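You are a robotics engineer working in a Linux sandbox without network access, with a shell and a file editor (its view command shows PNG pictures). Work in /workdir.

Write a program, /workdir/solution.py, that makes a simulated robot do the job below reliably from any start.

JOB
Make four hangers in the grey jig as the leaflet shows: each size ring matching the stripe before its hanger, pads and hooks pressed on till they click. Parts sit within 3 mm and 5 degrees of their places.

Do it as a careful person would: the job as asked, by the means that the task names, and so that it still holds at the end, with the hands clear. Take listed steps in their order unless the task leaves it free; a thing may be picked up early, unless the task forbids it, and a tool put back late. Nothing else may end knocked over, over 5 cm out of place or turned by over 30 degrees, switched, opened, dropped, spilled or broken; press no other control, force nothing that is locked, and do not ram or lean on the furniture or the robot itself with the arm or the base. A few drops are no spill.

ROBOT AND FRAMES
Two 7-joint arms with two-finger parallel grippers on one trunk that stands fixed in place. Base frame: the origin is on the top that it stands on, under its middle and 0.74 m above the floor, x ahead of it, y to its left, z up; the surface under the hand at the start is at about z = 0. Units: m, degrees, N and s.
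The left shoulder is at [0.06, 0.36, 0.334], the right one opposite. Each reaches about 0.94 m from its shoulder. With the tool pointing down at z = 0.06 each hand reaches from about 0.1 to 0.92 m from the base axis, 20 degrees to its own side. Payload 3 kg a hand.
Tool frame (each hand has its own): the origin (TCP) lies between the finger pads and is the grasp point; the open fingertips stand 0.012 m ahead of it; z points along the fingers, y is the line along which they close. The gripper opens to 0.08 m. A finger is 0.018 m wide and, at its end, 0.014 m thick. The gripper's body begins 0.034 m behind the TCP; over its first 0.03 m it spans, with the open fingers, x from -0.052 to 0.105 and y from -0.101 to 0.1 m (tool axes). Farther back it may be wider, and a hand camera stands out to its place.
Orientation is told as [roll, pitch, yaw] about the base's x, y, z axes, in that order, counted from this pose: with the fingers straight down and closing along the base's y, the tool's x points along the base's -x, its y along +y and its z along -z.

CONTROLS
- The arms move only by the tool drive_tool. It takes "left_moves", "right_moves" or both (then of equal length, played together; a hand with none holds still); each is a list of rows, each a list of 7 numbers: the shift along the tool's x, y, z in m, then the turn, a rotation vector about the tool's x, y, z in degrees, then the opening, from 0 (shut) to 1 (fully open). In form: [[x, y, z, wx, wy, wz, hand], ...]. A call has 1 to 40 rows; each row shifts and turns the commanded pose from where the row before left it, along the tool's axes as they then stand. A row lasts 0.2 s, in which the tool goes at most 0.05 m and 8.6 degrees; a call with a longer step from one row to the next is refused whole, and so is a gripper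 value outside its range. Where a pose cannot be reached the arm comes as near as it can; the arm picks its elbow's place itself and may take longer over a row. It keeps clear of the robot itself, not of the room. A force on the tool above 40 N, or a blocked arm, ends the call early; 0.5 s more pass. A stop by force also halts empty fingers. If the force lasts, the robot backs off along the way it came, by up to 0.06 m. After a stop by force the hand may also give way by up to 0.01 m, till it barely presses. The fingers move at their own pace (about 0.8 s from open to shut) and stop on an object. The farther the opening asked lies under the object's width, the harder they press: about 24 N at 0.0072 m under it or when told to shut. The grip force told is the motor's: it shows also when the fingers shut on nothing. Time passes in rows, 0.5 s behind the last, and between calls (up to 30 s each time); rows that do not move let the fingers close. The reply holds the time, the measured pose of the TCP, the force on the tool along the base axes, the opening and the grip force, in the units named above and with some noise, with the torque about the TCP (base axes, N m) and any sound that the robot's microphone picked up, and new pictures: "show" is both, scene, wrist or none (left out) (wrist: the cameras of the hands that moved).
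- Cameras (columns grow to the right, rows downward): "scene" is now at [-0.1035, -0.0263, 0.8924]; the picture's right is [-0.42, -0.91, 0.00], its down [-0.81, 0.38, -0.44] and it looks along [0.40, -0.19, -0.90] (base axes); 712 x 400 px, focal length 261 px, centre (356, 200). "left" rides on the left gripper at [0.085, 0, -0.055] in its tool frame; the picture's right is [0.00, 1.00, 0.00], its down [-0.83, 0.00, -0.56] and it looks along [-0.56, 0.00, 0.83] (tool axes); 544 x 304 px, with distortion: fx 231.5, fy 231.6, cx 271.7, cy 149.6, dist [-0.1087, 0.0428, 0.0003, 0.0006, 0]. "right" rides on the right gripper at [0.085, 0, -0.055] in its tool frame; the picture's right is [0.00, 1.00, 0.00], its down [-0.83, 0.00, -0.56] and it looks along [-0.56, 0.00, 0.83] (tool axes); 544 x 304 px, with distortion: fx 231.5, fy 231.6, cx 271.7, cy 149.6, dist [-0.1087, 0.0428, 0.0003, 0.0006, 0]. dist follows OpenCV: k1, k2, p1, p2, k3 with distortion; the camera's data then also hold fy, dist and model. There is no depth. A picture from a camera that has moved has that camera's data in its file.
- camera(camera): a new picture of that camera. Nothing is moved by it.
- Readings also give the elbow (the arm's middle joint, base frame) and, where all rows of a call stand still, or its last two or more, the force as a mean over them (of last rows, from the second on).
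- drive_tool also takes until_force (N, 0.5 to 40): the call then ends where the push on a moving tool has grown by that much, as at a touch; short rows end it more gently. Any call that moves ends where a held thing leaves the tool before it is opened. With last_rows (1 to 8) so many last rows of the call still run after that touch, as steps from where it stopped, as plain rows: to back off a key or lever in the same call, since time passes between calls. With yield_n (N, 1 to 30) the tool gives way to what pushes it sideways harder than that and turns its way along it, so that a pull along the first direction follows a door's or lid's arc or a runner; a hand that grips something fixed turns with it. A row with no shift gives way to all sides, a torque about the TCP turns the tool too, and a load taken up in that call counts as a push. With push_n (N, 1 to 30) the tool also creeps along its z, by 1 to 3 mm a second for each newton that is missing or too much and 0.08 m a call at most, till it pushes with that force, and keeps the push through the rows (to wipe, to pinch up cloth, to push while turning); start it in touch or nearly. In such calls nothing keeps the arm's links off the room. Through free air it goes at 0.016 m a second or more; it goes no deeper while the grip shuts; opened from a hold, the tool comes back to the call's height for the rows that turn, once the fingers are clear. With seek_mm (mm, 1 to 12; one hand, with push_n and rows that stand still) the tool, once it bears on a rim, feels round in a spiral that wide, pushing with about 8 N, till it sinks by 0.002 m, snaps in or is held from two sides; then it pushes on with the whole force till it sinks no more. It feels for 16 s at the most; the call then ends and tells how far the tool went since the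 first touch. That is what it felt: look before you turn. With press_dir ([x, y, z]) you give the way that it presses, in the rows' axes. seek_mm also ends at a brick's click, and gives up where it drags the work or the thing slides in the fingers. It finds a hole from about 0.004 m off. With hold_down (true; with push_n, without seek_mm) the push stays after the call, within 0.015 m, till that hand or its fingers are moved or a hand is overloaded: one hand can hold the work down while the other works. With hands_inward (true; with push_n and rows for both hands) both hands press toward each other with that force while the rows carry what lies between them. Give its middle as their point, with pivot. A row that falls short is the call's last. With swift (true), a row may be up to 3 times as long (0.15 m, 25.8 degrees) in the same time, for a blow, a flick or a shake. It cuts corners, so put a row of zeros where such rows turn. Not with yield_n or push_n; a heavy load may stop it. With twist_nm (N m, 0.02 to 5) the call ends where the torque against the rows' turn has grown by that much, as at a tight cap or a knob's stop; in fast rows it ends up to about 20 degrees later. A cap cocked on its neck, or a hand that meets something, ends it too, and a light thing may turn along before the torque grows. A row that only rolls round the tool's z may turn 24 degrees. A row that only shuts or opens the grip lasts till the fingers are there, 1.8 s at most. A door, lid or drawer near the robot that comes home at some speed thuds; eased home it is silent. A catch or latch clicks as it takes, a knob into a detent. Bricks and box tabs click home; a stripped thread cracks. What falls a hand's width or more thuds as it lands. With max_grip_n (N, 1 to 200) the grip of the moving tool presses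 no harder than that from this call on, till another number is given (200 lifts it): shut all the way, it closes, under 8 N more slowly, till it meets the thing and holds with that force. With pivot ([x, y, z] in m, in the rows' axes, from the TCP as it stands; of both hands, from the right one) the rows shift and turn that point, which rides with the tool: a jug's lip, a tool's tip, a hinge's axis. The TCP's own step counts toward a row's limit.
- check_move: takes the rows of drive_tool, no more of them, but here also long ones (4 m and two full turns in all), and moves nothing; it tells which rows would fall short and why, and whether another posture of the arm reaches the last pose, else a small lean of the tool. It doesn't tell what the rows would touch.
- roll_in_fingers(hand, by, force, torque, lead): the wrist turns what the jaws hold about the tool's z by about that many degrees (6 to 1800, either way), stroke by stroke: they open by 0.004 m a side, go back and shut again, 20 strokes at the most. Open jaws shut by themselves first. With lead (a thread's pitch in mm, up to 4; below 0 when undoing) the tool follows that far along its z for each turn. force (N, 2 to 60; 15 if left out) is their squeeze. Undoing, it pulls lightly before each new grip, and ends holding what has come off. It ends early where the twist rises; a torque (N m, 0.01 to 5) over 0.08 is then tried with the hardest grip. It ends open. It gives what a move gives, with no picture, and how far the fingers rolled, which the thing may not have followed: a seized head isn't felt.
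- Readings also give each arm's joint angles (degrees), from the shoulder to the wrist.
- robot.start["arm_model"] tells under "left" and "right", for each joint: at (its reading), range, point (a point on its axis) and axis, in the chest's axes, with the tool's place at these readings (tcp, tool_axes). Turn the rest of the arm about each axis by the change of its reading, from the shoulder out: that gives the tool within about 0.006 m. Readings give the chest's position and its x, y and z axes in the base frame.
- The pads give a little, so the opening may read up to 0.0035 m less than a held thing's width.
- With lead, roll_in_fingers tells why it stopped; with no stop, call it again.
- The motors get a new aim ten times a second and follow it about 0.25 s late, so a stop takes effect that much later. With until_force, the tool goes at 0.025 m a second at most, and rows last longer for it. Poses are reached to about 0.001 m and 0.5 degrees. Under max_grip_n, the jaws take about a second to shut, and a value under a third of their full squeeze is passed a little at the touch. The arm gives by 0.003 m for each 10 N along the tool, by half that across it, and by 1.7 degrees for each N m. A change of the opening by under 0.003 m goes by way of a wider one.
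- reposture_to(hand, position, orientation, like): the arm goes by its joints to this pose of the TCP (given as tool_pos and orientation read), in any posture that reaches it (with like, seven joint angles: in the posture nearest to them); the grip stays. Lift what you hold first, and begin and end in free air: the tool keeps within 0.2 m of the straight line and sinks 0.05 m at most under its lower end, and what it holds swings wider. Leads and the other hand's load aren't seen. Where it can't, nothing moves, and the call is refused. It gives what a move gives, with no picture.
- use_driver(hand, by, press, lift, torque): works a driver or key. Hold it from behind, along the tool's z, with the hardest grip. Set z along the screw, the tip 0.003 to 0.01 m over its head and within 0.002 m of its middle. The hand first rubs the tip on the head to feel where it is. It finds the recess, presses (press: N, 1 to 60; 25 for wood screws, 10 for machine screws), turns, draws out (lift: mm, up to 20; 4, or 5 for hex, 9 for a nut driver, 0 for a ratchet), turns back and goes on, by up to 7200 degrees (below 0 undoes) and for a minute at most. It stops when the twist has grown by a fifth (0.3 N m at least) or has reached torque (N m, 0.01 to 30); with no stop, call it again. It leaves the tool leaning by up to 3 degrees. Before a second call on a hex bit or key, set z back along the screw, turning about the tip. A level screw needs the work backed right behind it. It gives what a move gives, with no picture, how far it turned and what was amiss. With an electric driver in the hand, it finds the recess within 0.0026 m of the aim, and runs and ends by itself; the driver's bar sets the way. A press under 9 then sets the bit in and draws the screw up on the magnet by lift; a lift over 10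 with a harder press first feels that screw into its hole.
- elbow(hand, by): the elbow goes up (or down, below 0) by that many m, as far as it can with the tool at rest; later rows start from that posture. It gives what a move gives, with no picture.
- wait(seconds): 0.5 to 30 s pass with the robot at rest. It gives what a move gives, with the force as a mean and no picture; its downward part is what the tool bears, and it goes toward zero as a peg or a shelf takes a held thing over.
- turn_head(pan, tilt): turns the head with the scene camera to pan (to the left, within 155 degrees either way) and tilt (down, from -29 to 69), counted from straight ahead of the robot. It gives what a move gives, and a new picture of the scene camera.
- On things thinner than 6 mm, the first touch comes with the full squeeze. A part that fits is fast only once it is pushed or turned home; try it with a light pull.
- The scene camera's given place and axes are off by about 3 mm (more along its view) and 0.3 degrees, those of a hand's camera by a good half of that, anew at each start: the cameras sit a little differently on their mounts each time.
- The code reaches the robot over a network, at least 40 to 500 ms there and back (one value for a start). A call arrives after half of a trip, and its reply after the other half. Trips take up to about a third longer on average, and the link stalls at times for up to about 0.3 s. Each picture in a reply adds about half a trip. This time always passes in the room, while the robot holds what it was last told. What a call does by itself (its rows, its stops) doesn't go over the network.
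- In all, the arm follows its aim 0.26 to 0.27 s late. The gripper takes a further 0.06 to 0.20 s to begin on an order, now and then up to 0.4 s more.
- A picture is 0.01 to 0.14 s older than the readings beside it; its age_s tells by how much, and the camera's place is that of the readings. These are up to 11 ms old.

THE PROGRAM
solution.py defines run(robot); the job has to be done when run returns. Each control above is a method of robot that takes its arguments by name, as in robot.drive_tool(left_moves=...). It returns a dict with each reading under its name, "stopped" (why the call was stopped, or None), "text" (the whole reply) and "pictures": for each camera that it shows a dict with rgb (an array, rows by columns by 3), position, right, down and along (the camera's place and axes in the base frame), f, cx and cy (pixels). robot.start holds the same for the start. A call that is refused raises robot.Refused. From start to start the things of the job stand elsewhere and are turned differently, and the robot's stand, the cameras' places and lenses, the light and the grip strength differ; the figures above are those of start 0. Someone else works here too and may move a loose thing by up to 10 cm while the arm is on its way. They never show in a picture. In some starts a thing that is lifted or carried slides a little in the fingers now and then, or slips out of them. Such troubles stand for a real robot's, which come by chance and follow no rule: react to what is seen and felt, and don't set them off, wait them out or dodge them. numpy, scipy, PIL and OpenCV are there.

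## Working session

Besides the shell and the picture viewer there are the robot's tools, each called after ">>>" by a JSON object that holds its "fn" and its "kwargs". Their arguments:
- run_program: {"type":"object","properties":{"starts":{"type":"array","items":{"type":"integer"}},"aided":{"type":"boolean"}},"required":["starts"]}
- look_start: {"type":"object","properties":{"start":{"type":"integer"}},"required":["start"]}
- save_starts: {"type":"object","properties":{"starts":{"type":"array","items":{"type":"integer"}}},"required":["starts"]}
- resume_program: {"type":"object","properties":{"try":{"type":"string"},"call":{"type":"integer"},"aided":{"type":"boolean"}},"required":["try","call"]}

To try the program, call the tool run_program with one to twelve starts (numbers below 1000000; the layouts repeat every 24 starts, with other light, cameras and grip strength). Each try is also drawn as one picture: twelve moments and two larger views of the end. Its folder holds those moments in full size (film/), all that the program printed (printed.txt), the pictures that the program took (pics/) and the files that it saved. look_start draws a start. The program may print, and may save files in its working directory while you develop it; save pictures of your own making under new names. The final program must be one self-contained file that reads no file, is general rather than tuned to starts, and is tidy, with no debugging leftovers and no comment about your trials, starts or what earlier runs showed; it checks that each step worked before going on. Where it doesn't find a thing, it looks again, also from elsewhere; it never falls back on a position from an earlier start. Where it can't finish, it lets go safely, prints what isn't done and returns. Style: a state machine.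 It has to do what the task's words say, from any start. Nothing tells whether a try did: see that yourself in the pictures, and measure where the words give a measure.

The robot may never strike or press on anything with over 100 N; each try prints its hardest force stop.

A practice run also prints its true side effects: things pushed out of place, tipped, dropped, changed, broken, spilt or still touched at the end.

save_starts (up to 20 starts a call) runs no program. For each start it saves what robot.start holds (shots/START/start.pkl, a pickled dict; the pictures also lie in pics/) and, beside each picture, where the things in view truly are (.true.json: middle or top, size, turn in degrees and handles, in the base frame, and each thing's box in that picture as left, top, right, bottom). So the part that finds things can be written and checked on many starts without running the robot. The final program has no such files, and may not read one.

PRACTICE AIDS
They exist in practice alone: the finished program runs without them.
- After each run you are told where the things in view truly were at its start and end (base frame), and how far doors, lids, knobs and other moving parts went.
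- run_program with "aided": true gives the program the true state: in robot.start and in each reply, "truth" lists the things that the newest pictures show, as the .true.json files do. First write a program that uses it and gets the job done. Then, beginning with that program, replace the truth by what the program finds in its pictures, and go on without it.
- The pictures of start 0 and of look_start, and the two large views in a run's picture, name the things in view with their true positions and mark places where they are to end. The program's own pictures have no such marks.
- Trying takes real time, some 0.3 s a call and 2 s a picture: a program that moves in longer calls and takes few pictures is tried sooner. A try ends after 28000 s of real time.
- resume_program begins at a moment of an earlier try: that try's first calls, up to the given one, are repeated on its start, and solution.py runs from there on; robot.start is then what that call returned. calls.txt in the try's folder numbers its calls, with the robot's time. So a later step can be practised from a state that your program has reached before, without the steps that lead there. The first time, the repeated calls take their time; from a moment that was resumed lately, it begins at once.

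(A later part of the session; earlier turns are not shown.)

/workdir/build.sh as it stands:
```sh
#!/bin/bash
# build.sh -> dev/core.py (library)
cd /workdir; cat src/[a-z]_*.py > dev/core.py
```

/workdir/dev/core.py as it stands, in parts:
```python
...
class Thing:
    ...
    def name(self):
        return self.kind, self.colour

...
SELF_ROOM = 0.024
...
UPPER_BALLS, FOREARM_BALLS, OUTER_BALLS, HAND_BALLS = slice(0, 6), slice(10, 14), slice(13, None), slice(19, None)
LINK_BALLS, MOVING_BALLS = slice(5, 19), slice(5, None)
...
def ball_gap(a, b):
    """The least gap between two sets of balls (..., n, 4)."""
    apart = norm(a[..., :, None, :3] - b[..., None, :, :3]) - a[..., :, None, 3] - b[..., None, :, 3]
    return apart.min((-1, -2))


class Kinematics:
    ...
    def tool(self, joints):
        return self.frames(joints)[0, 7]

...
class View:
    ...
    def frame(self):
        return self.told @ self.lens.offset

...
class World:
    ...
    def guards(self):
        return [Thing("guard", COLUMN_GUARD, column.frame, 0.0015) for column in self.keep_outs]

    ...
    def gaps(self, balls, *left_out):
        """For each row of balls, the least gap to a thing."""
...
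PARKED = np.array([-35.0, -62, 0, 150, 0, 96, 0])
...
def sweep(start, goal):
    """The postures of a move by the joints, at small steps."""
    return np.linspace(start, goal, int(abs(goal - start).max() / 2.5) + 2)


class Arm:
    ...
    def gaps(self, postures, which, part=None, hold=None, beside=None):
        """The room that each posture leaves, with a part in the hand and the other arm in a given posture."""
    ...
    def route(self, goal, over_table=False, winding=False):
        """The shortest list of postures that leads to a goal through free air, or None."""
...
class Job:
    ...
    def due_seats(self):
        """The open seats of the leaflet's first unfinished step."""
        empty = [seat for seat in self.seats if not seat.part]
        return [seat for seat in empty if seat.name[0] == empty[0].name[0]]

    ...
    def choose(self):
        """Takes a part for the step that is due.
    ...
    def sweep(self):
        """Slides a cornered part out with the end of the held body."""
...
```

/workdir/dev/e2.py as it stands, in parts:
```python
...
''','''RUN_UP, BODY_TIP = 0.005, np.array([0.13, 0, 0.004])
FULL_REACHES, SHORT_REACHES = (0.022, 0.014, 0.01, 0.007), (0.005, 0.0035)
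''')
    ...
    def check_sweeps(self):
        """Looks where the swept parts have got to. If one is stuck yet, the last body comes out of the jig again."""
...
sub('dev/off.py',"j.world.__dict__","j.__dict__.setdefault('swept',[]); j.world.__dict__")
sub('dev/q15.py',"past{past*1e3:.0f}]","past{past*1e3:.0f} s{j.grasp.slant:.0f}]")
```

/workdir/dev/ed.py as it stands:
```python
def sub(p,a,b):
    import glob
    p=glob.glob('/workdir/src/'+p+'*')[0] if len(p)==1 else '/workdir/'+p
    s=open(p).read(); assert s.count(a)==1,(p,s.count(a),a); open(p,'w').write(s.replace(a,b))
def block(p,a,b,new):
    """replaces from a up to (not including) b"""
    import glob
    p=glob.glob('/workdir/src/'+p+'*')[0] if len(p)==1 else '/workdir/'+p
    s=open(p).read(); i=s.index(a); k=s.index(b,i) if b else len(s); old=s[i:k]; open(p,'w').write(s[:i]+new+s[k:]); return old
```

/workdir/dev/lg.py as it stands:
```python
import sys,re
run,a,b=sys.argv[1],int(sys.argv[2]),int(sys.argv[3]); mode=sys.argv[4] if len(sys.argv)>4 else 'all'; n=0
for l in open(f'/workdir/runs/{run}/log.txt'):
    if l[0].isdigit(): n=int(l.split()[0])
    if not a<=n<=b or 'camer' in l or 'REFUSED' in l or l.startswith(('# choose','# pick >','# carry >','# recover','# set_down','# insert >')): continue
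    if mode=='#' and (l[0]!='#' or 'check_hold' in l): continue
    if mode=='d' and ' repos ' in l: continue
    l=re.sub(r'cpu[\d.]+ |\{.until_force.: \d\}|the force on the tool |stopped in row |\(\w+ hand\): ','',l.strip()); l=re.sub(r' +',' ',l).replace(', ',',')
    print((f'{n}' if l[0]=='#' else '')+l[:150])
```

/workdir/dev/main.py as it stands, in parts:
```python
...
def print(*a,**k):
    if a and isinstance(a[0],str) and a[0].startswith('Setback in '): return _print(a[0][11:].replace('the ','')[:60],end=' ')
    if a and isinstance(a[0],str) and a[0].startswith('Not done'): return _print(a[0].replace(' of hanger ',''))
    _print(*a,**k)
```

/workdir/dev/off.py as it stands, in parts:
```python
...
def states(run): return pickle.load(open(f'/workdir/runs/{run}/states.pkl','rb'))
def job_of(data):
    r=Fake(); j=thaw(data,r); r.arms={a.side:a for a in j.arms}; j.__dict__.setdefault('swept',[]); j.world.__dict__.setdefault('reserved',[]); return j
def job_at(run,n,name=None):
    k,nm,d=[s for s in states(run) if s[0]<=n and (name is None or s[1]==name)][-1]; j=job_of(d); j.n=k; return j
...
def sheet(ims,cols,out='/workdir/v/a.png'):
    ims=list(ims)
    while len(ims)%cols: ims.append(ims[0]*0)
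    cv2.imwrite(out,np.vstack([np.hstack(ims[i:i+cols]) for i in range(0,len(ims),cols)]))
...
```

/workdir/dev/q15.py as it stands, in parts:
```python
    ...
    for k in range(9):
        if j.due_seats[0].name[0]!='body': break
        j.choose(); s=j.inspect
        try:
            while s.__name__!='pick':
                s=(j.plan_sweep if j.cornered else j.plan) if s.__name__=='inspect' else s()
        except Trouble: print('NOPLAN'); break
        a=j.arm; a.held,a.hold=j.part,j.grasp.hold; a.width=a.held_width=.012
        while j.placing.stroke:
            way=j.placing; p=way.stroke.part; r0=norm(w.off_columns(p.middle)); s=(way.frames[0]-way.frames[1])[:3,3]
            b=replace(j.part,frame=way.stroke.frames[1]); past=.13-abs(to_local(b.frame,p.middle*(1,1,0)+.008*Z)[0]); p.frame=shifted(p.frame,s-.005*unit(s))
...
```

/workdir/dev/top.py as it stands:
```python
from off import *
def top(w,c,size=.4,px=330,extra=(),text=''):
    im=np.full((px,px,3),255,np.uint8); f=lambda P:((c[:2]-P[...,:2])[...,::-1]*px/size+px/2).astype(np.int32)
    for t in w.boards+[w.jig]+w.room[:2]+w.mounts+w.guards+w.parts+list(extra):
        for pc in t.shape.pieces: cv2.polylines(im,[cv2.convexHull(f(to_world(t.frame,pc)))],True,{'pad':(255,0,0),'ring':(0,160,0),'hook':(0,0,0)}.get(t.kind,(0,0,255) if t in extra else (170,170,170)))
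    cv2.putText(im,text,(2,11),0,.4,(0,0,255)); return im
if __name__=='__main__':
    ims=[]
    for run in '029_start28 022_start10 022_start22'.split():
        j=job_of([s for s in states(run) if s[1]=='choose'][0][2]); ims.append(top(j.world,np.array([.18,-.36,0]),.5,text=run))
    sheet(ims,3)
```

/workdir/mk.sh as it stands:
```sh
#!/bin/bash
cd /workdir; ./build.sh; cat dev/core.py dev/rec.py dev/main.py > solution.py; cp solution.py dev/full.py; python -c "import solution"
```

```bash
cd /workdir/dev && export OMP_NUM_THREADS=1 OPENBLAS_NUM_THREADS=1; cat ../runs/028_start2/printed.txt | head -c 700; cat > e3.py <<'E'
from ed import *
sub('n',"(0.005, 0.0035)","(0.005, 0.004, 0.003, 0.002)")
sub('f',"column.frame, 0.0015) for column in self.keep_outs","column.frame, 0.001) for column in self.keep_outs")
sub('dev/q15.py',"""        if j.due_seats[0].name[0]!='body': break
        j.choose(); s=j.inspect
""","""        if j.due_seats[0].name[0]!='body':
            s=j.check_sweeps() if sw else j.choose
            if s.__name__=='choose': break
            print('BORROW',end=' ')
        else: j.choose(); s=j.inspect
        sw=False
""")
sub('dev/q15.py',"way=j.placing; p=","sw=True; way=j.placing; p=")
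E
python e3.py; cd ..; ./mk.sh; cd dev; (python q15.py 033_start58 033_start65 > o0 & python q15.py 033_start71 > o1; wait; echo; cat o0 o1); cat > q18.py <<'E'
from top import *
ims=[]
for run,y in (('028_start2',-.3),('028_start2',.2)):
    j=job_of([s for s in states(run) if s[1]=='choose'][0][2]); ims.append(top(j.world,np.array([.26,y,0]),.6,text=run))
print([(p.kind,p.middle,round(p.tilt)) for p in j.world.parts if p.kind in('body','hook')])
sheet(ims,2)
E
python q18.py
```

```text
[140] stage pad t0 [285] stage pad t16 [308] stage pad t22 [339] stage hook t70 [349] pick: left arm has no free path [358] stage hook t69 [390] inspect: no pad is to be seen where it was [394] stage pad t0 [470] stage pad t22 [470] pick: right arm has no free path [484] stage hook t0 [509] stage pad t22 [674] stage hook t96 [822] final_check: ring of hanger 4 is not in its place [830] inspect: no ring is to be seen where it was Not done: ring4
calls 948 real 2469 cpu 306

033_start58: STAGE pad [ 0.16  -0.245] [ 0.18 -0.13] [4l pad124>179 L95 t9 past14 s0] BORROW STAGE hook [ 0.157 -0.547] [ 0.34 -0.29] [6r pad116>181 L110 t2 past10 s12] LEFT [] 26
033_start65: [3l ring102>153 L115 t2 past3 s12] LEFT [] 8
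033_start71: [3r ring111>144 L110 t16 past5 s12] LEFT [] 26
[('body', array([0.434, 0.146, 0.051]), 0), ('body', array([0.39 , 0.146, 0.051]), 0), ('body', array([0.346, 0.146, 0.051]), 0), ('body', array([0.302, 0.146, 0.051]), 0), ('hook', array([ 0.381, -0.33 ,  0.043]), 0), ('hook', array([ 0.277, -0.375,  0.043]), 0), ('hook', array([ 0.275, -0.672,  0.035]), 0), ('hook', array([ 0.19 , -0.373,  0.019]), 71)]
```

View /workdir/v/a.png

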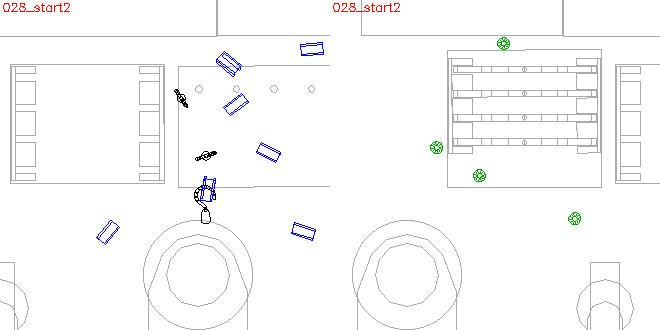

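```bash
cd /workdir && ./mk.sh && grep -n "^RESUME\|^STOP_AT" solution.py | cut -c1-40; cp -r src src_035
```

```text
2454:RESUME=None
2455:STOP_AT=None
```

>>> {"fn": "run_program", "kwargs": {"starts": [82,89,94,76,74,77,95,84,73,75], "aided": true}}

```text
start 82: the program ran to its end; ended at 1668 s after 892 calls; force stops 0; side effects: none; picture: runs/035_start82/film.png
truly, at the start (base frame, m): white hanger body middle [0.302, 0.245, 0.051], turned -90.0 degrees; yellow size ring middle [0.181, 0.243, 0.006], turned -141.0 degrees; white hanger body middle [0.346, 0.245, 0.051], turned -90.0 degrees; red size ring middle [0.476, 0.192, 0.012], turned 115.0 degrees; white hanger body middle [0.39, 0.245, 0.051], turned -90.0 degrees; green size ring middle [0.148, 0.095, 0.006], turned 156.0 degrees; white hanger body middle [0.434, 0.245, 0.051], turned -90.0 degrees; blue size ring middle [0.192, 0.3, 0.006], turned -126.0 degrees; grey shoulder pad middle [0.452, -0.415, 0.014], turned 33.0 degrees; grey shoulder pad middle [0.376, -0.5, 0.017], turned 35.0 degrees; grey shoulder pad middle [0.464, -0.485, 0.009], turned -24.0 degrees; grey shoulder pad middle [0.256, -0.269, 0.017], turned 118.0 degrees; black swivel hook middle [0.282, -0.55, 0.035], turned 7.0 degrees; grey shoulder pad middle [0.159, -0.245, 0.009], turned -90.0 degrees; grey shoulder pad middle [0.175, -0.312, 0.009], turned -40.0 degrees; black swivel hook middle [0.361, -0.396, 0.043], turned -172.0 degrees
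truly, at the end (base frame, m): white hanger body middle [0.251, -0.058, 0.055], turned -90.0 degrees; yellow size ring middle [0.25, -0.059, 0.08], turned -71.0 degrees; white hanger body middle [0.418, -0.06, 0.055], turned -90.0 degrees; red size ring middle [0.306, -0.059, 0.08], turned -23.0 degrees; white hanger body middle [0.306, -0.059, 0.055], turned -90.0 degrees; green size ring middle [0.363, -0.059, 0.08], turned 157.0 degrees; white hanger body middle [0.362, -0.059, 0.055], turned -90.0 degrees; blue size ring middle [0.418, -0.059, 0.08], turned -145.0 degrees; grey shoulder pad middle [0.25, -0.158, 0.039], turned 90.0 degrees; grey shoulder pad middle [0.419, 0.04, 0.039], turned -91.0 degrees; black swivel hook middle [0.251, -0.058, 0.121], turned -91.0 degrees; grey shoulder pad middle [0.307, 0.041, 0.039], turned -90.0 degrees; grey shoulder pad middle [0.418, -0.16, 0.039], turned 90.0 degrees; black swivel hook middle [0.306, -0.059, 0.121], turned -91.0 degrees; grey shoulder pad middle [0.363, 0.041, 0.039], turned -90.0 degrees; grey shoulder pad middle [0.306, -0.159, 0.039], turned -90.0 degrees
[165] stage pad t0 [188] sweep pad [237] stage hook t0 [261] sweep pad [300] stage pad t0 [429] stage pad t0 [506] stage hook t0 [558] stage pad t13 [694] stage ring t49 All four hangers are made.
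calls 892 real 2004 cpu 159

start 89: the program ran to its end; ended at 1304 s after 684 calls; force stops 0; side effects: none; picture: runs/035_start89/film.png
truly, at the start (base frame, m): white hanger body middle [0.302, 0.445, 0.051], turned -90.0 degrees; yellow size ring middle [0.104, 0.196, 0.006], turned -102.0 degrees; white hanger body middle [0.346, 0.445, 0.051], turned -90.0 degrees; red size ring middle [0.259, 0.498, 0.014], turned -176.0 degrees; white hanger body middle [0.39, 0.445, 0.051], turned -90.0 degrees; green size ring middle [0.194, 0.273, 0.006], turned 80.0 degrees; white hanger body middle [0.434, 0.445, 0.051], turned -90.0 degrees; grey shoulder pad middle [0.054, -0.213, 0.009], turned 50.0 degrees; grey shoulder pad middle [0.159, 0.128, 0.009], turned -147.0 degrees; black swivel hook middle [0.167, -0.161, 0.035], turned -110.0 degrees; grey shoulder pad middle [0.256, -0.169, 0.017], turned -21.0 degrees; grey shoulder pad middle [0.318, -0.165, 0.017], turned 164.0 degrees; black swivel hook middle [0.433, -0.142, 0.043], turned -91.0 degrees; grey shoulder pad middle [0.377, -0.173, 0.017], turned -129.0 degrees; grey shoulder pad middle [0.294, -0.392, 0.009], turned 135.0 degrees; black swivel hook middle [0.419, -0.395, 0.035], turned 137.0 degrees
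truly, at the end (base frame, m): white hanger body middle [0.307, 0.14, 0.055], turned -90.0 degrees; yellow size ring middle [0.251, 0.139, 0.08], turned -83.0 degrees; white hanger body middle [0.251, 0.14, 0.055], turned 90.0 degrees; red size ring middle [0.307, 0.14, 0.08], turned -163.0 degrees; white hanger body middle [0.363, 0.14, 0.055], turned -90.0 degrees; green size ring middle [0.362, 0.141, 0.08], turned 63.0 degrees; white hanger body middle [0.419, 0.14, 0.055], turned -90.0 degrees; blue size ring middle [0.419, 0.14, 0.08], turned -116.0 degrees; grey shoulder pad middle [0.307, 0.04, 0.039], turned -90.0 degrees; grey shoulder pad middle [0.419, 0.04, 0.039], turned -90.0 degrees; black swivel hook middle [0.363, 0.14, 0.121], turned -90.0 degrees; grey shoulder pad middle [0.419, 0.24, 0.039], turned -90.0 degrees; grey shoulder pad middle [0.363, 0.04, 0.039], turned 89.0 degrees; black swivel hook middle [0.307, 0.14, 0.121], turned -89.0 degrees; grey shoulder pad middle [0.363, 0.24, 0.039], turned -90.0 degrees; grey shoulder pad middle [0.251, 0.04, 0.039], turned 89.0 degrees
[125] sweep ring [349] stage hook t0 [375] stage pad t0 [430] pick: ring is not where it was All four hangers are made.
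calls 684 real 1517 cpu 105

start 94: the program ran to its end; ended at 2067 s after 963 calls; force stops 0; side effects: none; picture: runs/035_start94/film.png
truly, at the start (base frame, m): white hanger body middle [0.302, 0.345, 0.051], turned -90.0 degrees; white hanger body middle [0.346, 0.345, 0.051], turned -90.0 degrees; white hanger body middle [0.39, 0.345, 0.051], turned -90.0 degrees; green size ring middle [0.191, 0.263, 0.006], turned -122.0 degrees; white hanger body middle [0.434, 0.345, 0.051], turned -90.0 degrees; blue size ring middle [0.363, 0.544, 0.006], turned 53.0 degrees; grey shoulder pad middle [0.322, -0.198, 0.017], turned -72.0 degrees; grey shoulder pad middle [0.465, -0.204, 0.009], turned -149.0 degrees; black swivel hook middle [0.484, -0.289, 0.035], turned 78.0 degrees; grey shoulder pad middle [0.342, -0.482, 0.009], turned 75.0 degrees; grey shoulder pad middle [0.348, -0.37, 0.017], turned 38.0 degrees; black swivel hook middle [0.181, -0.325, 0.006], turned -92.0 degrees; grey shoulder pad middle [0.168, -0.155, 0.009], turned 21.0 degrees; grey shoulder pad middle [0.362, -0.298, 0.017], turned -159.0 degrees; black swivel hook middle [0.172, -0.298, 0.035], turned -165.0 degrees; grey shoulder pad middle [0.059, -0.238, 0.009], turned 51.0 degrees
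truly, at the end (base frame, m): white hanger body middle [0.251, 0.04, 0.055], turned -90.0 degrees; yellow size ring middle [0.251, 0.04, 0.08], turned 92.0 degrees; white hanger body middle [0.419, 0.04, 0.055], turned -90.0 degrees; red size ring middle [0.307, 0.04, 0.08], turned -5.0 degrees; white hanger body middle [0.307, 0.04, 0.055], turned -90.0 degrees; green size ring middle [0.363, 0.041, 0.08], turned -113.0 degrees; white hanger body middle [0.363, 0.041, 0.055], turned -90.0 degrees; blue size ring middle [0.419, 0.04, 0.08], turned 80.0 degrees; grey shoulder pad middle [0.307, -0.06, 0.039], turned -90.0 degrees; grey shoulder pad middle [0.251, 0.14, 0.039], turned -90.0 degrees; black swivel hook middle [0.251, 0.04, 0.121], turned -89.0 degrees; grey shoulder pad middle [0.307, 0.14, 0.039], turned 90.0 degrees; grey shoulder pad middle [0.363, -0.059, 0.039], turned 90.0 degrees; black swivel hook middle [0.363, 0.041, 0.121], turned -90.0 degrees; grey shoulder pad middle [0.419, -0.06, 0.039], turned 90.0 degrees; grey shoulder pad middle [0.363, 0.141, 0.039], turned -91.0 degrees
[97] sweep pad [238] pick: pad is not where it was [250] inspect: no pad is to be seen where it was [311] stage pad t90 [337] stage pad t180 [351] [351] carry: pad slipped out of fingers [361] inspect: no pad is to be seen where it was [367] stage pad t180 [444] stage pad t0 [494] stage pad t180 [556] pick: right hand met something [653] stage ring t87 [711] stage hook t96 [745] stage hook t96 [759] carry: stopped (right hand): held thing left tool; commanded [771] inspect: no hook is to be seen where it was [777] stage hook t96 [852] stage hook t0 [912] stage hook t96 All four hangers are made.
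calls 963 real 2314 cpu 224

start 76: the program ran to its end; ended at 1408 s after 771 calls; force stops 0; side effects: none; picture: runs/035_start76/film.png
truly, at the start (base frame, m): white hanger body middle [0.302, 0.145, 0.051], turned -90.0 degrees; yellow size ring middle [0.174, -0.003, 0.006], turned 31.0 degrees; white hanger body middle [0.346, 0.145, 0.051], turned -90.0 degrees; red size ring middle [0.094, 0.115, 0.006], turned -38.0 degrees; white hanger body middle [0.39, 0.145, 0.051], turned -90.0 degrees; green size ring middle [0.21, 0.19, 0.01], turned -16.0 degrees; white hanger body middle [0.434, 0.145, 0.051], turned -90.0 degrees; blue size ring middle [0.135, 0.164, 0.006], turned -26.0 degrees; grey shoulder pad middle [0.182, -0.238, 0.009], turned -46.0 degrees; grey shoulder pad middle [0.448, -0.57, 0.012], turned -103.0 degrees; black swivel hook middle [0.356, -0.449, 0.043], turned 114.0 degrees; grey shoulder pad middle [0.371, -0.604, 0.017], turned 135.0 degrees; grey shoulder pad middle [0.29, -0.51, 0.017], turned -123.0 degrees; grey shoulder pad middle [0.42, -0.443, 0.017], turned -16.0 degrees; grey shoulder pad middle [0.327, -0.677, 0.009], turned 13.0 degrees; black swivel hook middle [0.438, -0.335, 0.043], turned -108.0 degrees
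truly, at the end (base frame, m): white hanger body middle [0.251, -0.16, 0.055], turned -90.0 degrees; yellow size ring middle [0.25, -0.159, 0.08], turned 33.0 degrees; white hanger body middle [0.419, -0.159, 0.055], turned -90.0 degrees; red size ring middle [0.306, -0.16, 0.08], turned -50.0 degrees; white hanger body middle [0.307, -0.16, 0.055], turned -90.0 degrees; green size ring middle [0.363, -0.16, 0.08], turned -25.0 degrees; white hanger body middle [0.363, -0.16, 0.055], turned -90.0 degrees; blue size ring middle [0.419, -0.159, 0.08], turned 8.0 degrees; grey shoulder pad middle [0.419, -0.259, 0.039], turned -90.0 degrees; grey shoulder pad middle [0.251, -0.06, 0.039], turned 90.0 degrees; black swivel hook middle [0.251, -0.16, 0.121], turned -91.0 degrees; grey shoulder pad middle [0.307, -0.26, 0.039], turned -90.0 degrees; grey shoulder pad middle [0.307, -0.06, 0.039], turned -90.0 degrees; black swivel hook middle [0.307, -0.16, 0.121], turned -91.0 degrees; grey shoulder pad middle [0.419, -0.059, 0.039], turned -90.0 degrees; grey shoulder pad middle [0.251, -0.26, 0.039], turned -90.0 degrees
[146] stage pad t0 [304] stage pad t90 [332] stage pad t29 [378] stage pad t90 [411] stage hook t0 [464] stage pad t0 All four hangers are made.
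calls 771 real 1673 cpu 138

start 74: the program ran to its end; ended at 32 s after 1 calls; force stops 0; side effects: none; picture: runs/035_start74/film.png
truly, at the start (base frame, m): white hanger body middle [0.302, 0.145, 0.051], turned -90.0 degrees; yellow size ring middle [0.292, 0.305, 0.006], turned 55.0 degrees; white hanger body middle [0.346, 0.145, 0.051], turned -90.0 degrees; red size ring middle [0.481, 0.183, 0.006], turned -140.0 degrees; white hanger body middle [0.39, 0.145, 0.051], turned -90.0 degrees; green size ring middle [0.163, 0.054, 0.006], turned 26.0 degrees; white hanger body middle [0.434, 0.145, 0.051], turned -90.0 degrees; blue size ring middle [0.241, 0.227, 0.014], turned -81.0 degrees; black swivel hook middle [0.381, -0.331, 0.043], turned -147.0 degrees; grey shoulder pad middle [0.137, -0.198, 0.009], turned -41.0 degrees; grey shoulder pad middle [0.37, -0.43, 0.017], turned 130.0 degrees; grey shoulder pad middle [0.47, -0.568, 0.009], turned 94.0 degrees; grey shoulder pad middle [0.444, -0.416, 0.016], turned 50.0 degrees; grey shoulder pad middle [0.382, -0.66, 0.009], turned -169.0 degrees; black swivel hook middle [0.276, -0.375, 0.043], turned -72.0 degrees; hanger leaflet middle [0.585, -0.16, 0.133], turned -90.0 degrees
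truly, at the end (base frame, m): white hanger body middle [0.302, 0.145, 0.051], turned -90.0 degrees; yellow size ring middle [0.292, 0.305, 0.006], turned 55.0 degrees; white hanger body middle [0.346, 0.145, 0.051], turned -90.0 degrees; red size ring middle [0.481, 0.183, 0.006], turned -140.0 degrees; white hanger body middle [0.39, 0.145, 0.051], turned -90.0 degrees; green size ring middle [0.163, 0.054, 0.006], turned 26.0 degrees; white hanger body middle [0.434, 0.145, 0.051], turned -90.0 degrees; blue size ring middle [0.241, 0.227, 0.014], turned -81.0 degrees; grey shoulder pad middle [0.138, -0.553, 0.009], turned -108.0 degrees; grey shoulder pad middle [0.216, -0.379, 0.016], turned 170.0 degrees; black swivel hook middle [0.381, -0.331, 0.043], turned -147.0 degrees; grey shoulder pad middle [0.137, -0.198, 0.009], turned -41.0 degrees; grey shoulder pad middle [0.37, -0.43, 0.017], turned 130.0 degrees; black swivel hook middle [0.191, -0.374, 0.019], turned 90.0 degrees; grey shoulder pad middle [0.47, -0.568, 0.009], turned 94.0 degrees; grey shoulder pad middle [0.444, -0.416, 0.016], turned 50.0 degrees
[0] survey: left arm has no free path [0] survey: left arm has no free path [0] survey: left arm has no free path [0] survey: left arm has no free path [0] survey: left arm has no free path [0] survey: left arm has no free path [0] survey: left arm has no free path [0] survey: left arm has no free path [0] survey: left arm has no free path [0] survey: left arm has no free path [0] survey: left arm has no free path [0] survey: left arm has no free path [0] survey: left arm has no free path [0] survey: left arm has no free path [0] survey: left arm has no free path [0] survey: left arm has no free path [0] survey: left arm has no free path [0] survey: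 left arm has no free path [0] survey: left arm has no free path [0] survey: left arm has no free path [0] survey: left arm has no free path [0] survey: left arm has no free path [0] survey: left arm has no free path [0] survey: left arm has no free path [0] survey: left arm has no free path Not done: the jig was not found
calls 1 real 86 cpu 59

start 77: the program ran to its end; ended at 1348 s after 826 calls; force stops 0; side effects: none; picture: runs/035_start77/film.png
truly, at the start (base frame, m): white hanger body middle [0.302, 0.345, 0.051], turned -90.0 degrees; yellow size ring middle [0.487, 0.355, 0.01], turned -90.0 degrees; white hanger body middle [0.346, 0.345, 0.051], turned -90.0 degrees; white hanger body middle [0.39, 0.345, 0.051], turned -90.0 degrees; white hanger body middle [0.434, 0.345, 0.051], turned -90.0 degrees; grey shoulder pad middle [0.359, -0.193, 0.017], turned 66.0 degrees; grey shoulder pad middle [0.281, -0.475, 0.009], turned 37.0 degrees; black swivel hook middle [0.083, -0.04, 0.035], turned 130.0 degrees; grey shoulder pad middle [0.25, -0.338, 0.017], turned -3.0 degrees; grey shoulder pad middle [0.15, -0.164, 0.009], turned 52.0 degrees; black swivel hook middle [0.467, -0.233, 0.035], turned -28.0 degrees; grey shoulder pad middle [0.35, -0.323, 0.017], turned -10.0 degrees; black swivel hook middle [0.425, -0.476, 0.035], turned -53.0 degrees; grey shoulder pad middle [0.338, -0.384, 0.017], turned -110.0 degrees; grey shoulder pad middle [0.202, -0.259, 0.012], turned 66.0 degrees; green shorts middle [0.596, -0.288, 0.037], its own corners (two of the hem, then the upper outer ends) [[0.558, -0.264, 0.001], [0.577, -0.35, 0.002], [0.627, -0.311, 0.002], [0.642, -0.263, 0.001]], the middle of its top edge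 [0.688, -0.281, 0.006], 24% lying open
truly, at the end (base frame, m): white hanger body middle [0.307, 0.04, 0.055], turned -90.0 degrees; yellow size ring middle [0.251, 0.04, 0.08], turned -63.0 degrees; white hanger body middle [0.419, 0.04, 0.055], turned -90.0 degrees; red size ring middle [0.307, 0.04, 0.08], turned -137.0 degrees; white hanger body middle [0.251, 0.04, 0.055], turned -90.0 degrees; green size ring middle [0.363, 0.041, 0.08], turned -50.0 degrees; white hanger body middle [0.363, 0.04, 0.055], turned -90.0 degrees; blue size ring middle [0.419, 0.04, 0.08], turned 99.0 degrees; grey shoulder pad middle [0.363, -0.06, 0.039], turned 90.0 degrees; grey shoulder pad middle [0.251, -0.06, 0.039], turned -90.0 degrees; black swivel hook middle [0.307, 0.04, 0.121], turned -90.0 degrees; grey shoulder pad middle [0.419, 0.14, 0.039], turned 90.0 degrees; grey shoulder pad middle [0.363, 0.14, 0.039], turned 90.0 degrees; black swivel hook middle [0.363, 0.04, 0.121], turned -90.0 degrees; grey shoulder pad middle [0.307, -0.06, 0.039], turned 90.0 degrees; grey shoulder pad middle [0.419, -0.06, 0.039], turned -90.0 degrees
[45] sweep ring [146] stage pad t0 [171] sweep hook [321] stage pad t23 [453] pick: left arm cannot reach down [554] carry: left arm has no free path [630] stage ring t96 [682] stage hook t96 All four hangers are made.
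calls 826 real 1676 cpu 132

start 95: the program ran to its end; ended at 970 s after 519 calls; force stops 0; side effects: none; picture: runs/035_start95/film.png
truly, at the start (base frame, m): white hanger body middle [0.302, 0.245, 0.051], turned -90.0 degrees; yellow size ring middle [0.156, -0.119, 0.006], turned 58.0 degrees; white hanger body middle [0.346, 0.245, 0.051], turned -90.0 degrees; red size ring middle [0.109, 0.195, 0.006], turned -147.0 degrees; white hanger body middle [0.39, 0.245, 0.051], turned -90.0 degrees; green size ring middle [0.367, 0.435, 0.006], turned 39.0 degrees; white hanger body middle [0.434, 0.245, 0.051], turned -90.0 degrees; blue size ring middle [0.086, 0.252, 0.006], turned 80.0 degrees; grey shoulder pad middle [0.453, -0.404, 0.014], turned 165.0 degrees; grey shoulder pad middle [0.312, -0.388, 0.017], turned -152.0 degrees; black swivel hook middle [0.091, -0.051, 0.035], turned 133.0 degrees; grey shoulder pad middle [0.4, -0.567, 0.009], turned 1.0 degrees; grey shoulder pad middle [0.303, -0.564, 0.009], turned -32.0 degrees; black swivel hook middle [0.455, -0.288, 0.035], turned -4.0 degrees; grey shoulder pad middle [0.467, -0.539, 0.009], turned 135.0 degrees; grey shoulder pad middle [0.358, -0.5, 0.017], turned -81.0 degrees
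truly, at the end (base frame, m): white hanger body middle [0.306, -0.059, 0.055], turned -90.0 degrees; yellow size ring middle [0.156, -0.119, 0.006], turned 58.0 degrees; white hanger body middle [0.362, -0.059, 0.055], turned -90.0 degrees; red size ring middle [0.109, 0.195, 0.006], turned -147.0 degrees; white hanger body middle [0.417, -0.06, 0.055], turned -90.0 degrees; green size ring middle [0.367, 0.435, 0.006], turned 39.0 degrees; white hanger body middle [0.25, -0.059, 0.055], turned -90.0 degrees; blue size ring middle [0.086, 0.252, 0.006], turned 80.0 degrees; grey shoulder pad middle [0.417, -0.16, 0.039], turned -90.0 degrees; black swivel hook middle [0.091, -0.051, 0.035], turned 133.0 degrees; grey shoulder pad middle [0.306, 0.041, 0.039], turned -90.0 degrees; grey shoulder pad middle [0.362, -0.159, 0.039], turned -90.0 degrees; black swivel hook middle [0.455, -0.288, 0.035], turned -4.0 degrees; grey shoulder pad middle [0.306, -0.159, 0.039], turned -90.0 degrees; grey shoulder pad middle [0.362, 0.041, 0.039], turned -90.0 degrees; black swivel hook middle [0.222, -0.321, 0.043], turned 80.0 degrees
[267] pick: fingers did not close on pad as planned [276] inspect: no pad is to be seen where it was [306] stage pad t0 [376] stage pad t13 [388] carry: stopped (right hand): held thing left tool; commanded [398] inspect: no pad is to be seen where it was Not done: pad4, ring1, ring2, ring3, ring4, hook1, hook2, hook3, hook4
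calls 519 real 1336 cpu 228

start 84: the program ran to its end; ended at 1200 s after 650 calls; force stops 0; side effects: none; picture: runs/035_start84/film.png
truly, at the start (base frame, m): white hanger body middle [0.302, 0.345, 0.051], turned -90.0 degrees; yellow size ring middle [0.144, 0.206, 0.006], turned 24.0 degrees; white hanger body middle [0.346, 0.345, 0.051], turned -90.0 degrees; white hanger body middle [0.39, 0.345, 0.051], turned -90.0 degrees; green size ring middle [0.156, 0.069, 0.006], turned -93.0 degrees; white hanger body middle [0.434, 0.345, 0.051], turned -90.0 degrees; blue size ring middle [0.196, 0.32, 0.006], turned 19.0 degrees; grey shoulder pad middle [0.252, -0.215, 0.017], turned 94.0 degrees; grey shoulder pad middle [0.241, -0.164, 0.017], turned -180.0 degrees; black swivel hook middle [0.444, -0.47, 0.035], turned -35.0 degrees; grey shoulder pad middle [0.371, -0.22, 0.017], turned -1.0 degrees; grey shoulder pad middle [0.169, -0.167, 0.009], turned -32.0 degrees; black swivel hook middle [0.18, -0.373, 0.035], turned -122.0 degrees; grey shoulder pad middle [0.166, -0.291, 0.009], turned 166.0 degrees; grey shoulder pad middle [0.312, -0.477, 0.009], turned -16.0 degrees; black swivel hook middle [0.434, -0.306, 0.043], turned -109.0 degrees
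truly, at the end (base frame, m): white hanger body middle [0.362, 0.039, 0.055], turned -89.0 degrees; yellow size ring middle [0.25, 0.039, 0.08], turned 36.0 degrees; white hanger body middle [0.25, 0.039, 0.055], turned -89.0 degrees; red size ring middle [0.306, 0.039, 0.08], turned 172.0 degrees; white hanger body middle [0.306, 0.039, 0.055], turned -89.0 degrees; green size ring middle [0.363, 0.039, 0.08], turned -94.0 degrees; white hanger body middle [0.419, 0.039, 0.055], turned -89.0 degrees; blue size ring middle [0.419, 0.039, 0.08], turned -14.0 degrees; grey shoulder pad middle [0.363, -0.061, 0.039], turned 91.0 degrees; grey shoulder pad middle [0.361, 0.139, 0.039], turned -89.0 degrees; black swivel hook middle [0.362, 0.039, 0.121], turned -90.0 degrees; grey shoulder pad middle [0.307, -0.061, 0.039], turned -90.0 degrees; grey shoulder pad middle [0.42, -0.061, 0.039], turned -90.0 degrees; black swivel hook middle [0.419, 0.04, 0.121], turned -89.0 degrees; grey shoulder pad middle [0.418, 0.139, 0.039], turned -90.0 degrees; grey shoulder pad middle [0.249, 0.139, 0.039], turned -90.0 degrees
[71] sweep pad [92] sweep hook All four hangers are made.
calls 650 real 1504 cpu 96

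start 73: the program ran to its end; ended at 1481 s after 789 calls; force stops 0; side effects: none; picture: runs/035_start73/film.png
truly, at the start (base frame, m): white hanger body middle [0.302, 0.445, 0.051], turned -90.0 degrees; white hanger body middle [0.346, 0.445, 0.051], turned -90.0 degrees; white hanger body middle [0.39, 0.445, 0.051], turned -90.0 degrees; white hanger body middle [0.434, 0.445, 0.051], turned -90.0 degrees; blue size ring middle [0.296, 0.604, 0.006], turned 8.0 degrees; grey shoulder pad middle [0.357, -0.172, 0.017], turned 29.0 degrees; grey shoulder pad middle [0.453, -0.253, 0.014], turned 12.0 degrees; black swivel hook middle [0.333, -0.352, 0.035], turned -165.0 degrees; grey shoulder pad middle [0.316, -0.091, 0.017], turned -17.0 degrees; grey shoulder pad middle [0.189, -0.125, 0.009], turned 71.0 degrees; black swivel hook middle [0.305, -0.256, 0.043], turned -112.0 degrees; grey shoulder pad middle [0.17, -0.047, 0.009], turned -124.0 degrees; grey shoulder pad middle [0.455, -0.039, 0.011], turned -101.0 degrees; black swivel hook middle [0.381, -0.252, 0.043], turned 85.0 degrees; grey shoulder pad middle [0.438, -0.129, 0.017], turned -40.0 degrees; grey shoulder pad middle [0.127, -0.206, 0.009], turned 0.0 degrees
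truly, at the end (base frame, m): white hanger body middle [0.418, 0.141, 0.055], turned -90.0 degrees; yellow size ring middle [0.25, 0.139, 0.08], turned -151.0 degrees; white hanger body middle [0.363, 0.14, 0.055], turned -90.0 degrees; red size ring middle [0.307, 0.14, 0.08], turned -57.0 degrees; white hanger body middle [0.25, 0.14, 0.055], turned -90.0 degrees; green size ring middle [0.363, 0.14, 0.08], turned 58.0 degrees; white hanger body middle [0.307, 0.14, 0.055], turned -90.0 degrees; blue size ring middle [0.418, 0.141, 0.08], turned 13.0 degrees; grey shoulder pad middle [0.25, 0.24, 0.039], turned -90.0 degrees; grey shoulder pad middle [0.363, 0.04, 0.039], turned 90.0 degrees; black swivel hook middle [0.307, 0.14, 0.121], turned -90.0 degrees; grey shoulder pad middle [0.419, 0.041, 0.039], turned -90.0 degrees; grey shoulder pad middle [0.307, 0.04, 0.039], turned -90.0 degrees; black swivel hook middle [0.418, 0.141, 0.121], turned -90.0 degrees; grey shoulder pad middle [0.418, 0.241, 0.039], turned -90.0 degrees; grey shoulder pad middle [0.251, 0.04, 0.039], turned -90.0 degrees
[220] stage hook t0 [258] pick: pad is not where it was [293] stage pad t90 [320] stage hook t0 [370] stage pad t90 [395] stage pad t180 [487] stage hook t0 All four hangers are made.
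calls 789 real 1844 cpu 166

start 75: the program ran to its end; ended at 1213 s after 720 calls; force stops 0; side effects: none; picture: runs/035_start75/film.png
truly, at the start (base frame, m): white hanger body middle [0.302, 0.145, 0.051], turned -90.0 degrees; yellow size ring middle [0.468, 0.157, 0.014], turned -86.0 degrees; white hanger body middle [0.346, 0.145, 0.051], turned -90.0 degrees; red size ring middle [0.194, 0.067, 0.006], turned -67.0 degrees; white hanger body middle [0.39, 0.145, 0.051], turned -90.0 degrees; green size ring middle [0.182, -0.123, 0.006], turned 152.0 degrees; white hanger body middle [0.434, 0.145, 0.051], turned -90.0 degrees; blue size ring middle [0.144, 0.146, 0.006], turned -22.0 degrees; grey shoulder pad middle [0.303, -0.534, 0.017], turned -179.0 degrees; grey shoulder pad middle [0.143, -0.21, 0.009], turned 139.0 degrees; black swivel hook middle [0.277, -0.645, 0.006], turned 160.0 degrees; grey shoulder pad middle [0.332, -0.374, 0.017], turned 63.0 degrees; black swivel hook middle [0.484, -0.575, 0.035], turned 89.0 degrees; grey shoulder pad middle [0.447, -0.439, 0.015], turned 130.0 degrees; black swivel hook middle [0.33, -0.487, 0.043], turned 92.0 degrees; black swivel hook middle [0.434, -0.569, 0.043], turned 44.0 degrees
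truly, at the end (base frame, m): white hanger body middle [0.251, -0.159, 0.055], turned -90.0 degrees; yellow size ring middle [0.251, -0.16, 0.08], turned -161.0 degrees; white hanger body middle [0.307, -0.16, 0.055], turned -90.0 degrees; red size ring middle [0.306, -0.16, 0.08], turned -30.0 degrees; white hanger body middle [0.363, -0.159, 0.055], turned -90.0 degrees; green size ring middle [0.363, -0.159, 0.08], turned 153.0 degrees; white hanger body middle [0.419, -0.16, 0.055], turned -90.0 degrees; blue size ring middle [0.419, -0.16, 0.08], turned -21.0 degrees; grey shoulder pad middle [0.307, -0.26, 0.039], turned -90.0 degrees; grey shoulder pad middle [0.363, -0.059, 0.039], turned 90.0 degrees; black swivel hook middle [0.307, -0.16, 0.121], turned -91.0 degrees; grey shoulder pad middle [0.419, -0.06, 0.039], turned 90.0 degrees; grey shoulder pad middle [0.307, -0.06, 0.039], turned -91.0 degrees; black swivel hook middle [0.251, -0.159, 0.121], turned -91.0 degrees; grey shoulder pad middle [0.251, -0.259, 0.039], turned 90.0 degrees; grey shoulder pad middle [0.363, -0.259, 0.039], turned -89.0 degrees
[210] stage pad t0 [389] stage pad t16 [564] stage hook t96 All four hangers are made.
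calls 720 real 1561 cpu 103
```

```bash
cd /workdir/dev && export OMP_NUM_THREADS=1 OPENBLAS_NUM_THREADS=1; cat > q25.py <<'E'
from off import *
j=job_at('035_start74',0,'survey'); L,R=j.arms
print(L.joints,L.tool[:3,3],R.joints,R.tool[:3,3],j.world.jig.frame[:3,3])
for a in j.arms:
    balls=a.kinematics.balls(a.joints); other=a.other.kinematics.balls(a.other.joints)
    print(a.side,j.world.gaps(balls[:,MOVING_BALLS]),ball_gap(balls,other)-2*SELF_ROOM,ball_gap(balls[:,UPPER_BALLS],balls[:,OUTER_BALLS])-1.5*SELF_ROOM)
    print(a.gaps(sweep(a.joints,PARKED),MOVING_BALLS,None,None,a.other.joints))
    print(a.route(PARKED))
E
python q25.py; cat ../runs/035_start74/log.txt | tail -2 | cut -c1-200; python lg.py 035_start95 370 400 all | grep -v "check " | cut -c1-170; python lg.py 035_start95 40 150 '#' | grep "plan" | cut -c1-100; ls ../shots | wc -l
```

```text
[33.9 20.9  3.6 99.5 -1.5 59.7 38.1] [ 0.579 -0.033  0.27 ] [-27.4 -28.    1.9 155.7   1.1  52.4 -26.4] [ 0.392 -0.518  0.276] [ 0.283 -0.153  0.   ]
left [-0.008] [0.262] [0.293]
[-0.008 -0.013 -0.019 -0.023 -0.026 -0.028 -0.031 -0.041 -0.049 -0.056 -0.062 -0.067 -0.071 -0.074 -0.076 -0.077 -0.077 -0.077 -0.075 -0.073 -0.07  -0.066 -0.068 -0.076 -0.075 -0.061 -0.077
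 -0.073 -0.06  -0.067 -0.072 -0.067 -0.052 -0.038 -0.024]
None
right [0.05] [0.262] [0.155]
[0.05  0.05  0.05  0.05  0.05  0.05  0.05  0.05  0.05  0.05  0.05  0.05  0.05  0.048 0.043 0.037 0.04  0.044 0.048]
[array([-35., -62.,   0., 150.,   0.,  96.,   0.])]
1 repos r  31.8 [0.235, -0.4829, 0.4386] [0.0, 3.8, -35.0] [0.3, -0.3, -0.1] 0.0799   off0 [-36, -62, 0, 150, 0, 96, 0]
# finish > None cpu2.3   
370 repos r 677.2 [0.4336,-0.1526,0.2214] [0.7,-1.6,-134.5] [0.3,-0.5,0.4] 0.0361 off1 [4,-11,26,148,6,44,-200]
371 repos r 679.0 [0.4734,-0.4024,0.1157] [-0.4,-0.1,179.7] [0.1,-0.3,-0.2] 0.0361 off1 [-15,4,8,153,0,23,-185]
373 repos r 682.0 [0.4525,-0.4236,0.116] [-0.2,-0.2,89.8] [0.4,-0.1,0.7] 0.0361 off5 [-12,1,3,157,0,22,-99]
375 repos r 687.1 [0.4307,-0.4045,0.1153] [0.1,-0.2,-0.1] [-0.1,0.0,0.4] 0.0361 off0 [-11,-2,4,161,1,20,-7]
376# inspect > plan pad[ 0.453 -0.403 0.013] yaw164 tilt13 c0.48 TRUE d[ 0.4 -0.8 0.6] yaw165 tilt14
376# plan > pick pad[ 0.453 -0.403 0.013] yaw164 tilt13 c0.48 right w27 open43 roughTrue lean[24,25] -> STAGE [ 0.299 -0.571 0.005]
377 repos r 698.6 [0.453,-0.4032,0.1168] [-0.2,23.9,174.3] [0.2,0.7,-0.2] 0.0361 off2 [-63,10,42,150,-125,0,-72]
378 drive r {'max_grip_n': 200} 699.6 [0.4532,-0.403,0.117] [-0.2,24.0,174.4] [0.2,0.2,0.3] 0.0433
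380 drive r 703.5 [0.4531,-0.4033,0.0514] [0.1,24.0,174.3] [0.2,0.9,-0.5] 0.0433
382 drive r 706.3 [0.4524,-0.4037,0.0174] [0.1,24.0,174.3] [0.3,-0.3,0.0] 0.0433
383 drive r {'max_grip_n': 6} 710.5 [0.4523,-0.4036,0.0173] [0.1,24.0,174.3] [-0.3,0.3,-0.1] 0.0206
384 drive r 712.5 [0.4519,-0.4025,0.0524] [0.1,24.0,174.3] [0.3,-0.3,1.1] 0.0206
385 drive r 714.0 [0.4536,-0.4042,0.1166] [-0.4,24.1,174.1] [0.2,-0.5,1.0] 0.0206
385# lift > carry pad[ 0.453 -0.403 0.013] yaw164 tilt13 c0.48
386 repos r 718.3 [0.314,-0.563,0.1148] [-10.7,1.1,16.6] [-0.2,0.2,0.0] 0.0206 off0 [-14,-9,-34,170,-53,13,-13]
387 repos r 720.4 [0.2855,-0.5916,0.1083] [0.5,4.0,-60.3] [-0.8,0.6,0.1] 0.0206 off1 [-36,-6,-11,168,0,23,13]
388 repos r 722.5 [0.2958,-0.5714,0.101] [-0.1,22.9,-128.5] [-0.8,0.5,-0.4] 0.0002 stopped the held thing left the tool; the commanded pose is now the
388# TROUBLE carry stopped the held thing left the tool; the commanded pose is now the measured one pad[ 0.453 -0.403 0.013] yaw164 tilt13 c0.48 TRUE d[ 
389 wait r {'seconds': 2} 725.1 [0.296,-0.5713,0.1015] [0.1,22.8,-128.5] [0.4,-0.5,-0.1] 0.0002
390 drive r {'max_grip_n': 200} 726.5 [0.296,-0.5713,0.1014] [0.1,22.9,-128.5] [-0.4,-0.2,-0.2] 0.0429
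391 repos r 728.2 [0.2645,-0.6303,0.089] [0.2,55.2,-119.8] [0.9,-0.6,-0.8] 0.0429 off3 [-84,18,12,143,38,67,18]
393 repos r 731.5 [0.3355,-0.508,0.0891] [0.1,55.1,60.2] [-0.1,0.3,0.0] 0.0429 off1 [-7,11,1,154,-58,62,-15]
395 repos r 736.5 [0.3191,-0.5803,0.114] [0.2,0.0,149.9] [-0.3,0.3,0.0] 0.0429 off3 [-17,-7,-26,167,-9,19,-184]
397 repos r 741.7 [0.3078,-0.5739,0.1158] [0.2,17.0,-29.7] [-0.2,-0.2,-0.9] 0.0429 off10 [-43,-3,4,158,-4,42,-7]
398# TROUBLE inspect no pad is to be seen where it was pad[ 0.3 -0.569 0.013] yaw-145 tilt12 c0.48 TRUE d[ 5.9 410.5 26.1] yaw-90 tilt0
399 repos r 744.4 [0.2355,-0.4829,0.4382] [0.1,3.9,-35.1] [0.5,-0.3,0.3] 0.0429 off0 [-36,-62,0,150,0,96,0]
400 repos l 746.5 [0.3882,0.2993,0.4021] [5.7,10.1,-14.9] [-0.5,0.1,0.0] 0.0362 off0 [6,-35,7,140,-3,84,-4]
47# inspect > plan_sweep body[0.389 0.246 0.051] yaw-90 tilt0 c0.61 TRUE d[ 1. -0.6 0. ] yaw-90 tilt
47# plan_sweep > plan body[0.389 0.246 0.051] yaw-90 tilt0 c0.61
47# plan > pick body[0.389 0.246 0.051] yaw-90 tilt0 c0.61 left w12 open21 roughFalse lean[0,0] -> b
71# inspect > plan_sweep body[0.346 0.246 0.051] yaw-90 tilt0 c0.55 TRUE d[ 0.5 -1. 0. ] yaw-90 tilt
71# plan_sweep > plan body[0.346 0.246 0.051] yaw-90 tilt0 c0.55
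71# plan > pick body[0.346 0.246 0.051] yaw-90 tilt0 c0.55 right w12 open21 roughFalse lean[0,0] -> 
101# inspect > plan_sweep body[0.301 0.246 0.051] yaw-90 tilt0 c0.50 TRUE d[ 1.3 -0.7 0. ] yaw-90 ti
101# plan_sweep > plan body[0.301 0.246 0.051] yaw-90 tilt0 c0.50
101# plan > pick body[0.301 0.246 0.051] yaw-90 tilt0 c0.50 right w12 open28 roughFalse lean[0,0] ->
128# inspect > plan_sweep body[0.433 0.246 0.051] yaw-90 tilt0 c0.63 TRUE d[ 1.1 -1. 0. ] yaw-90 til
128# plan_sweep > plan body[0.433 0.246 0.051] yaw-90 tilt0 c0.63
128# plan > pick body[0.433 0.246 0.051] yaw-90 tilt0 c0.63 left w12 open28 roughFalse lean[0,0] -> 
24
```

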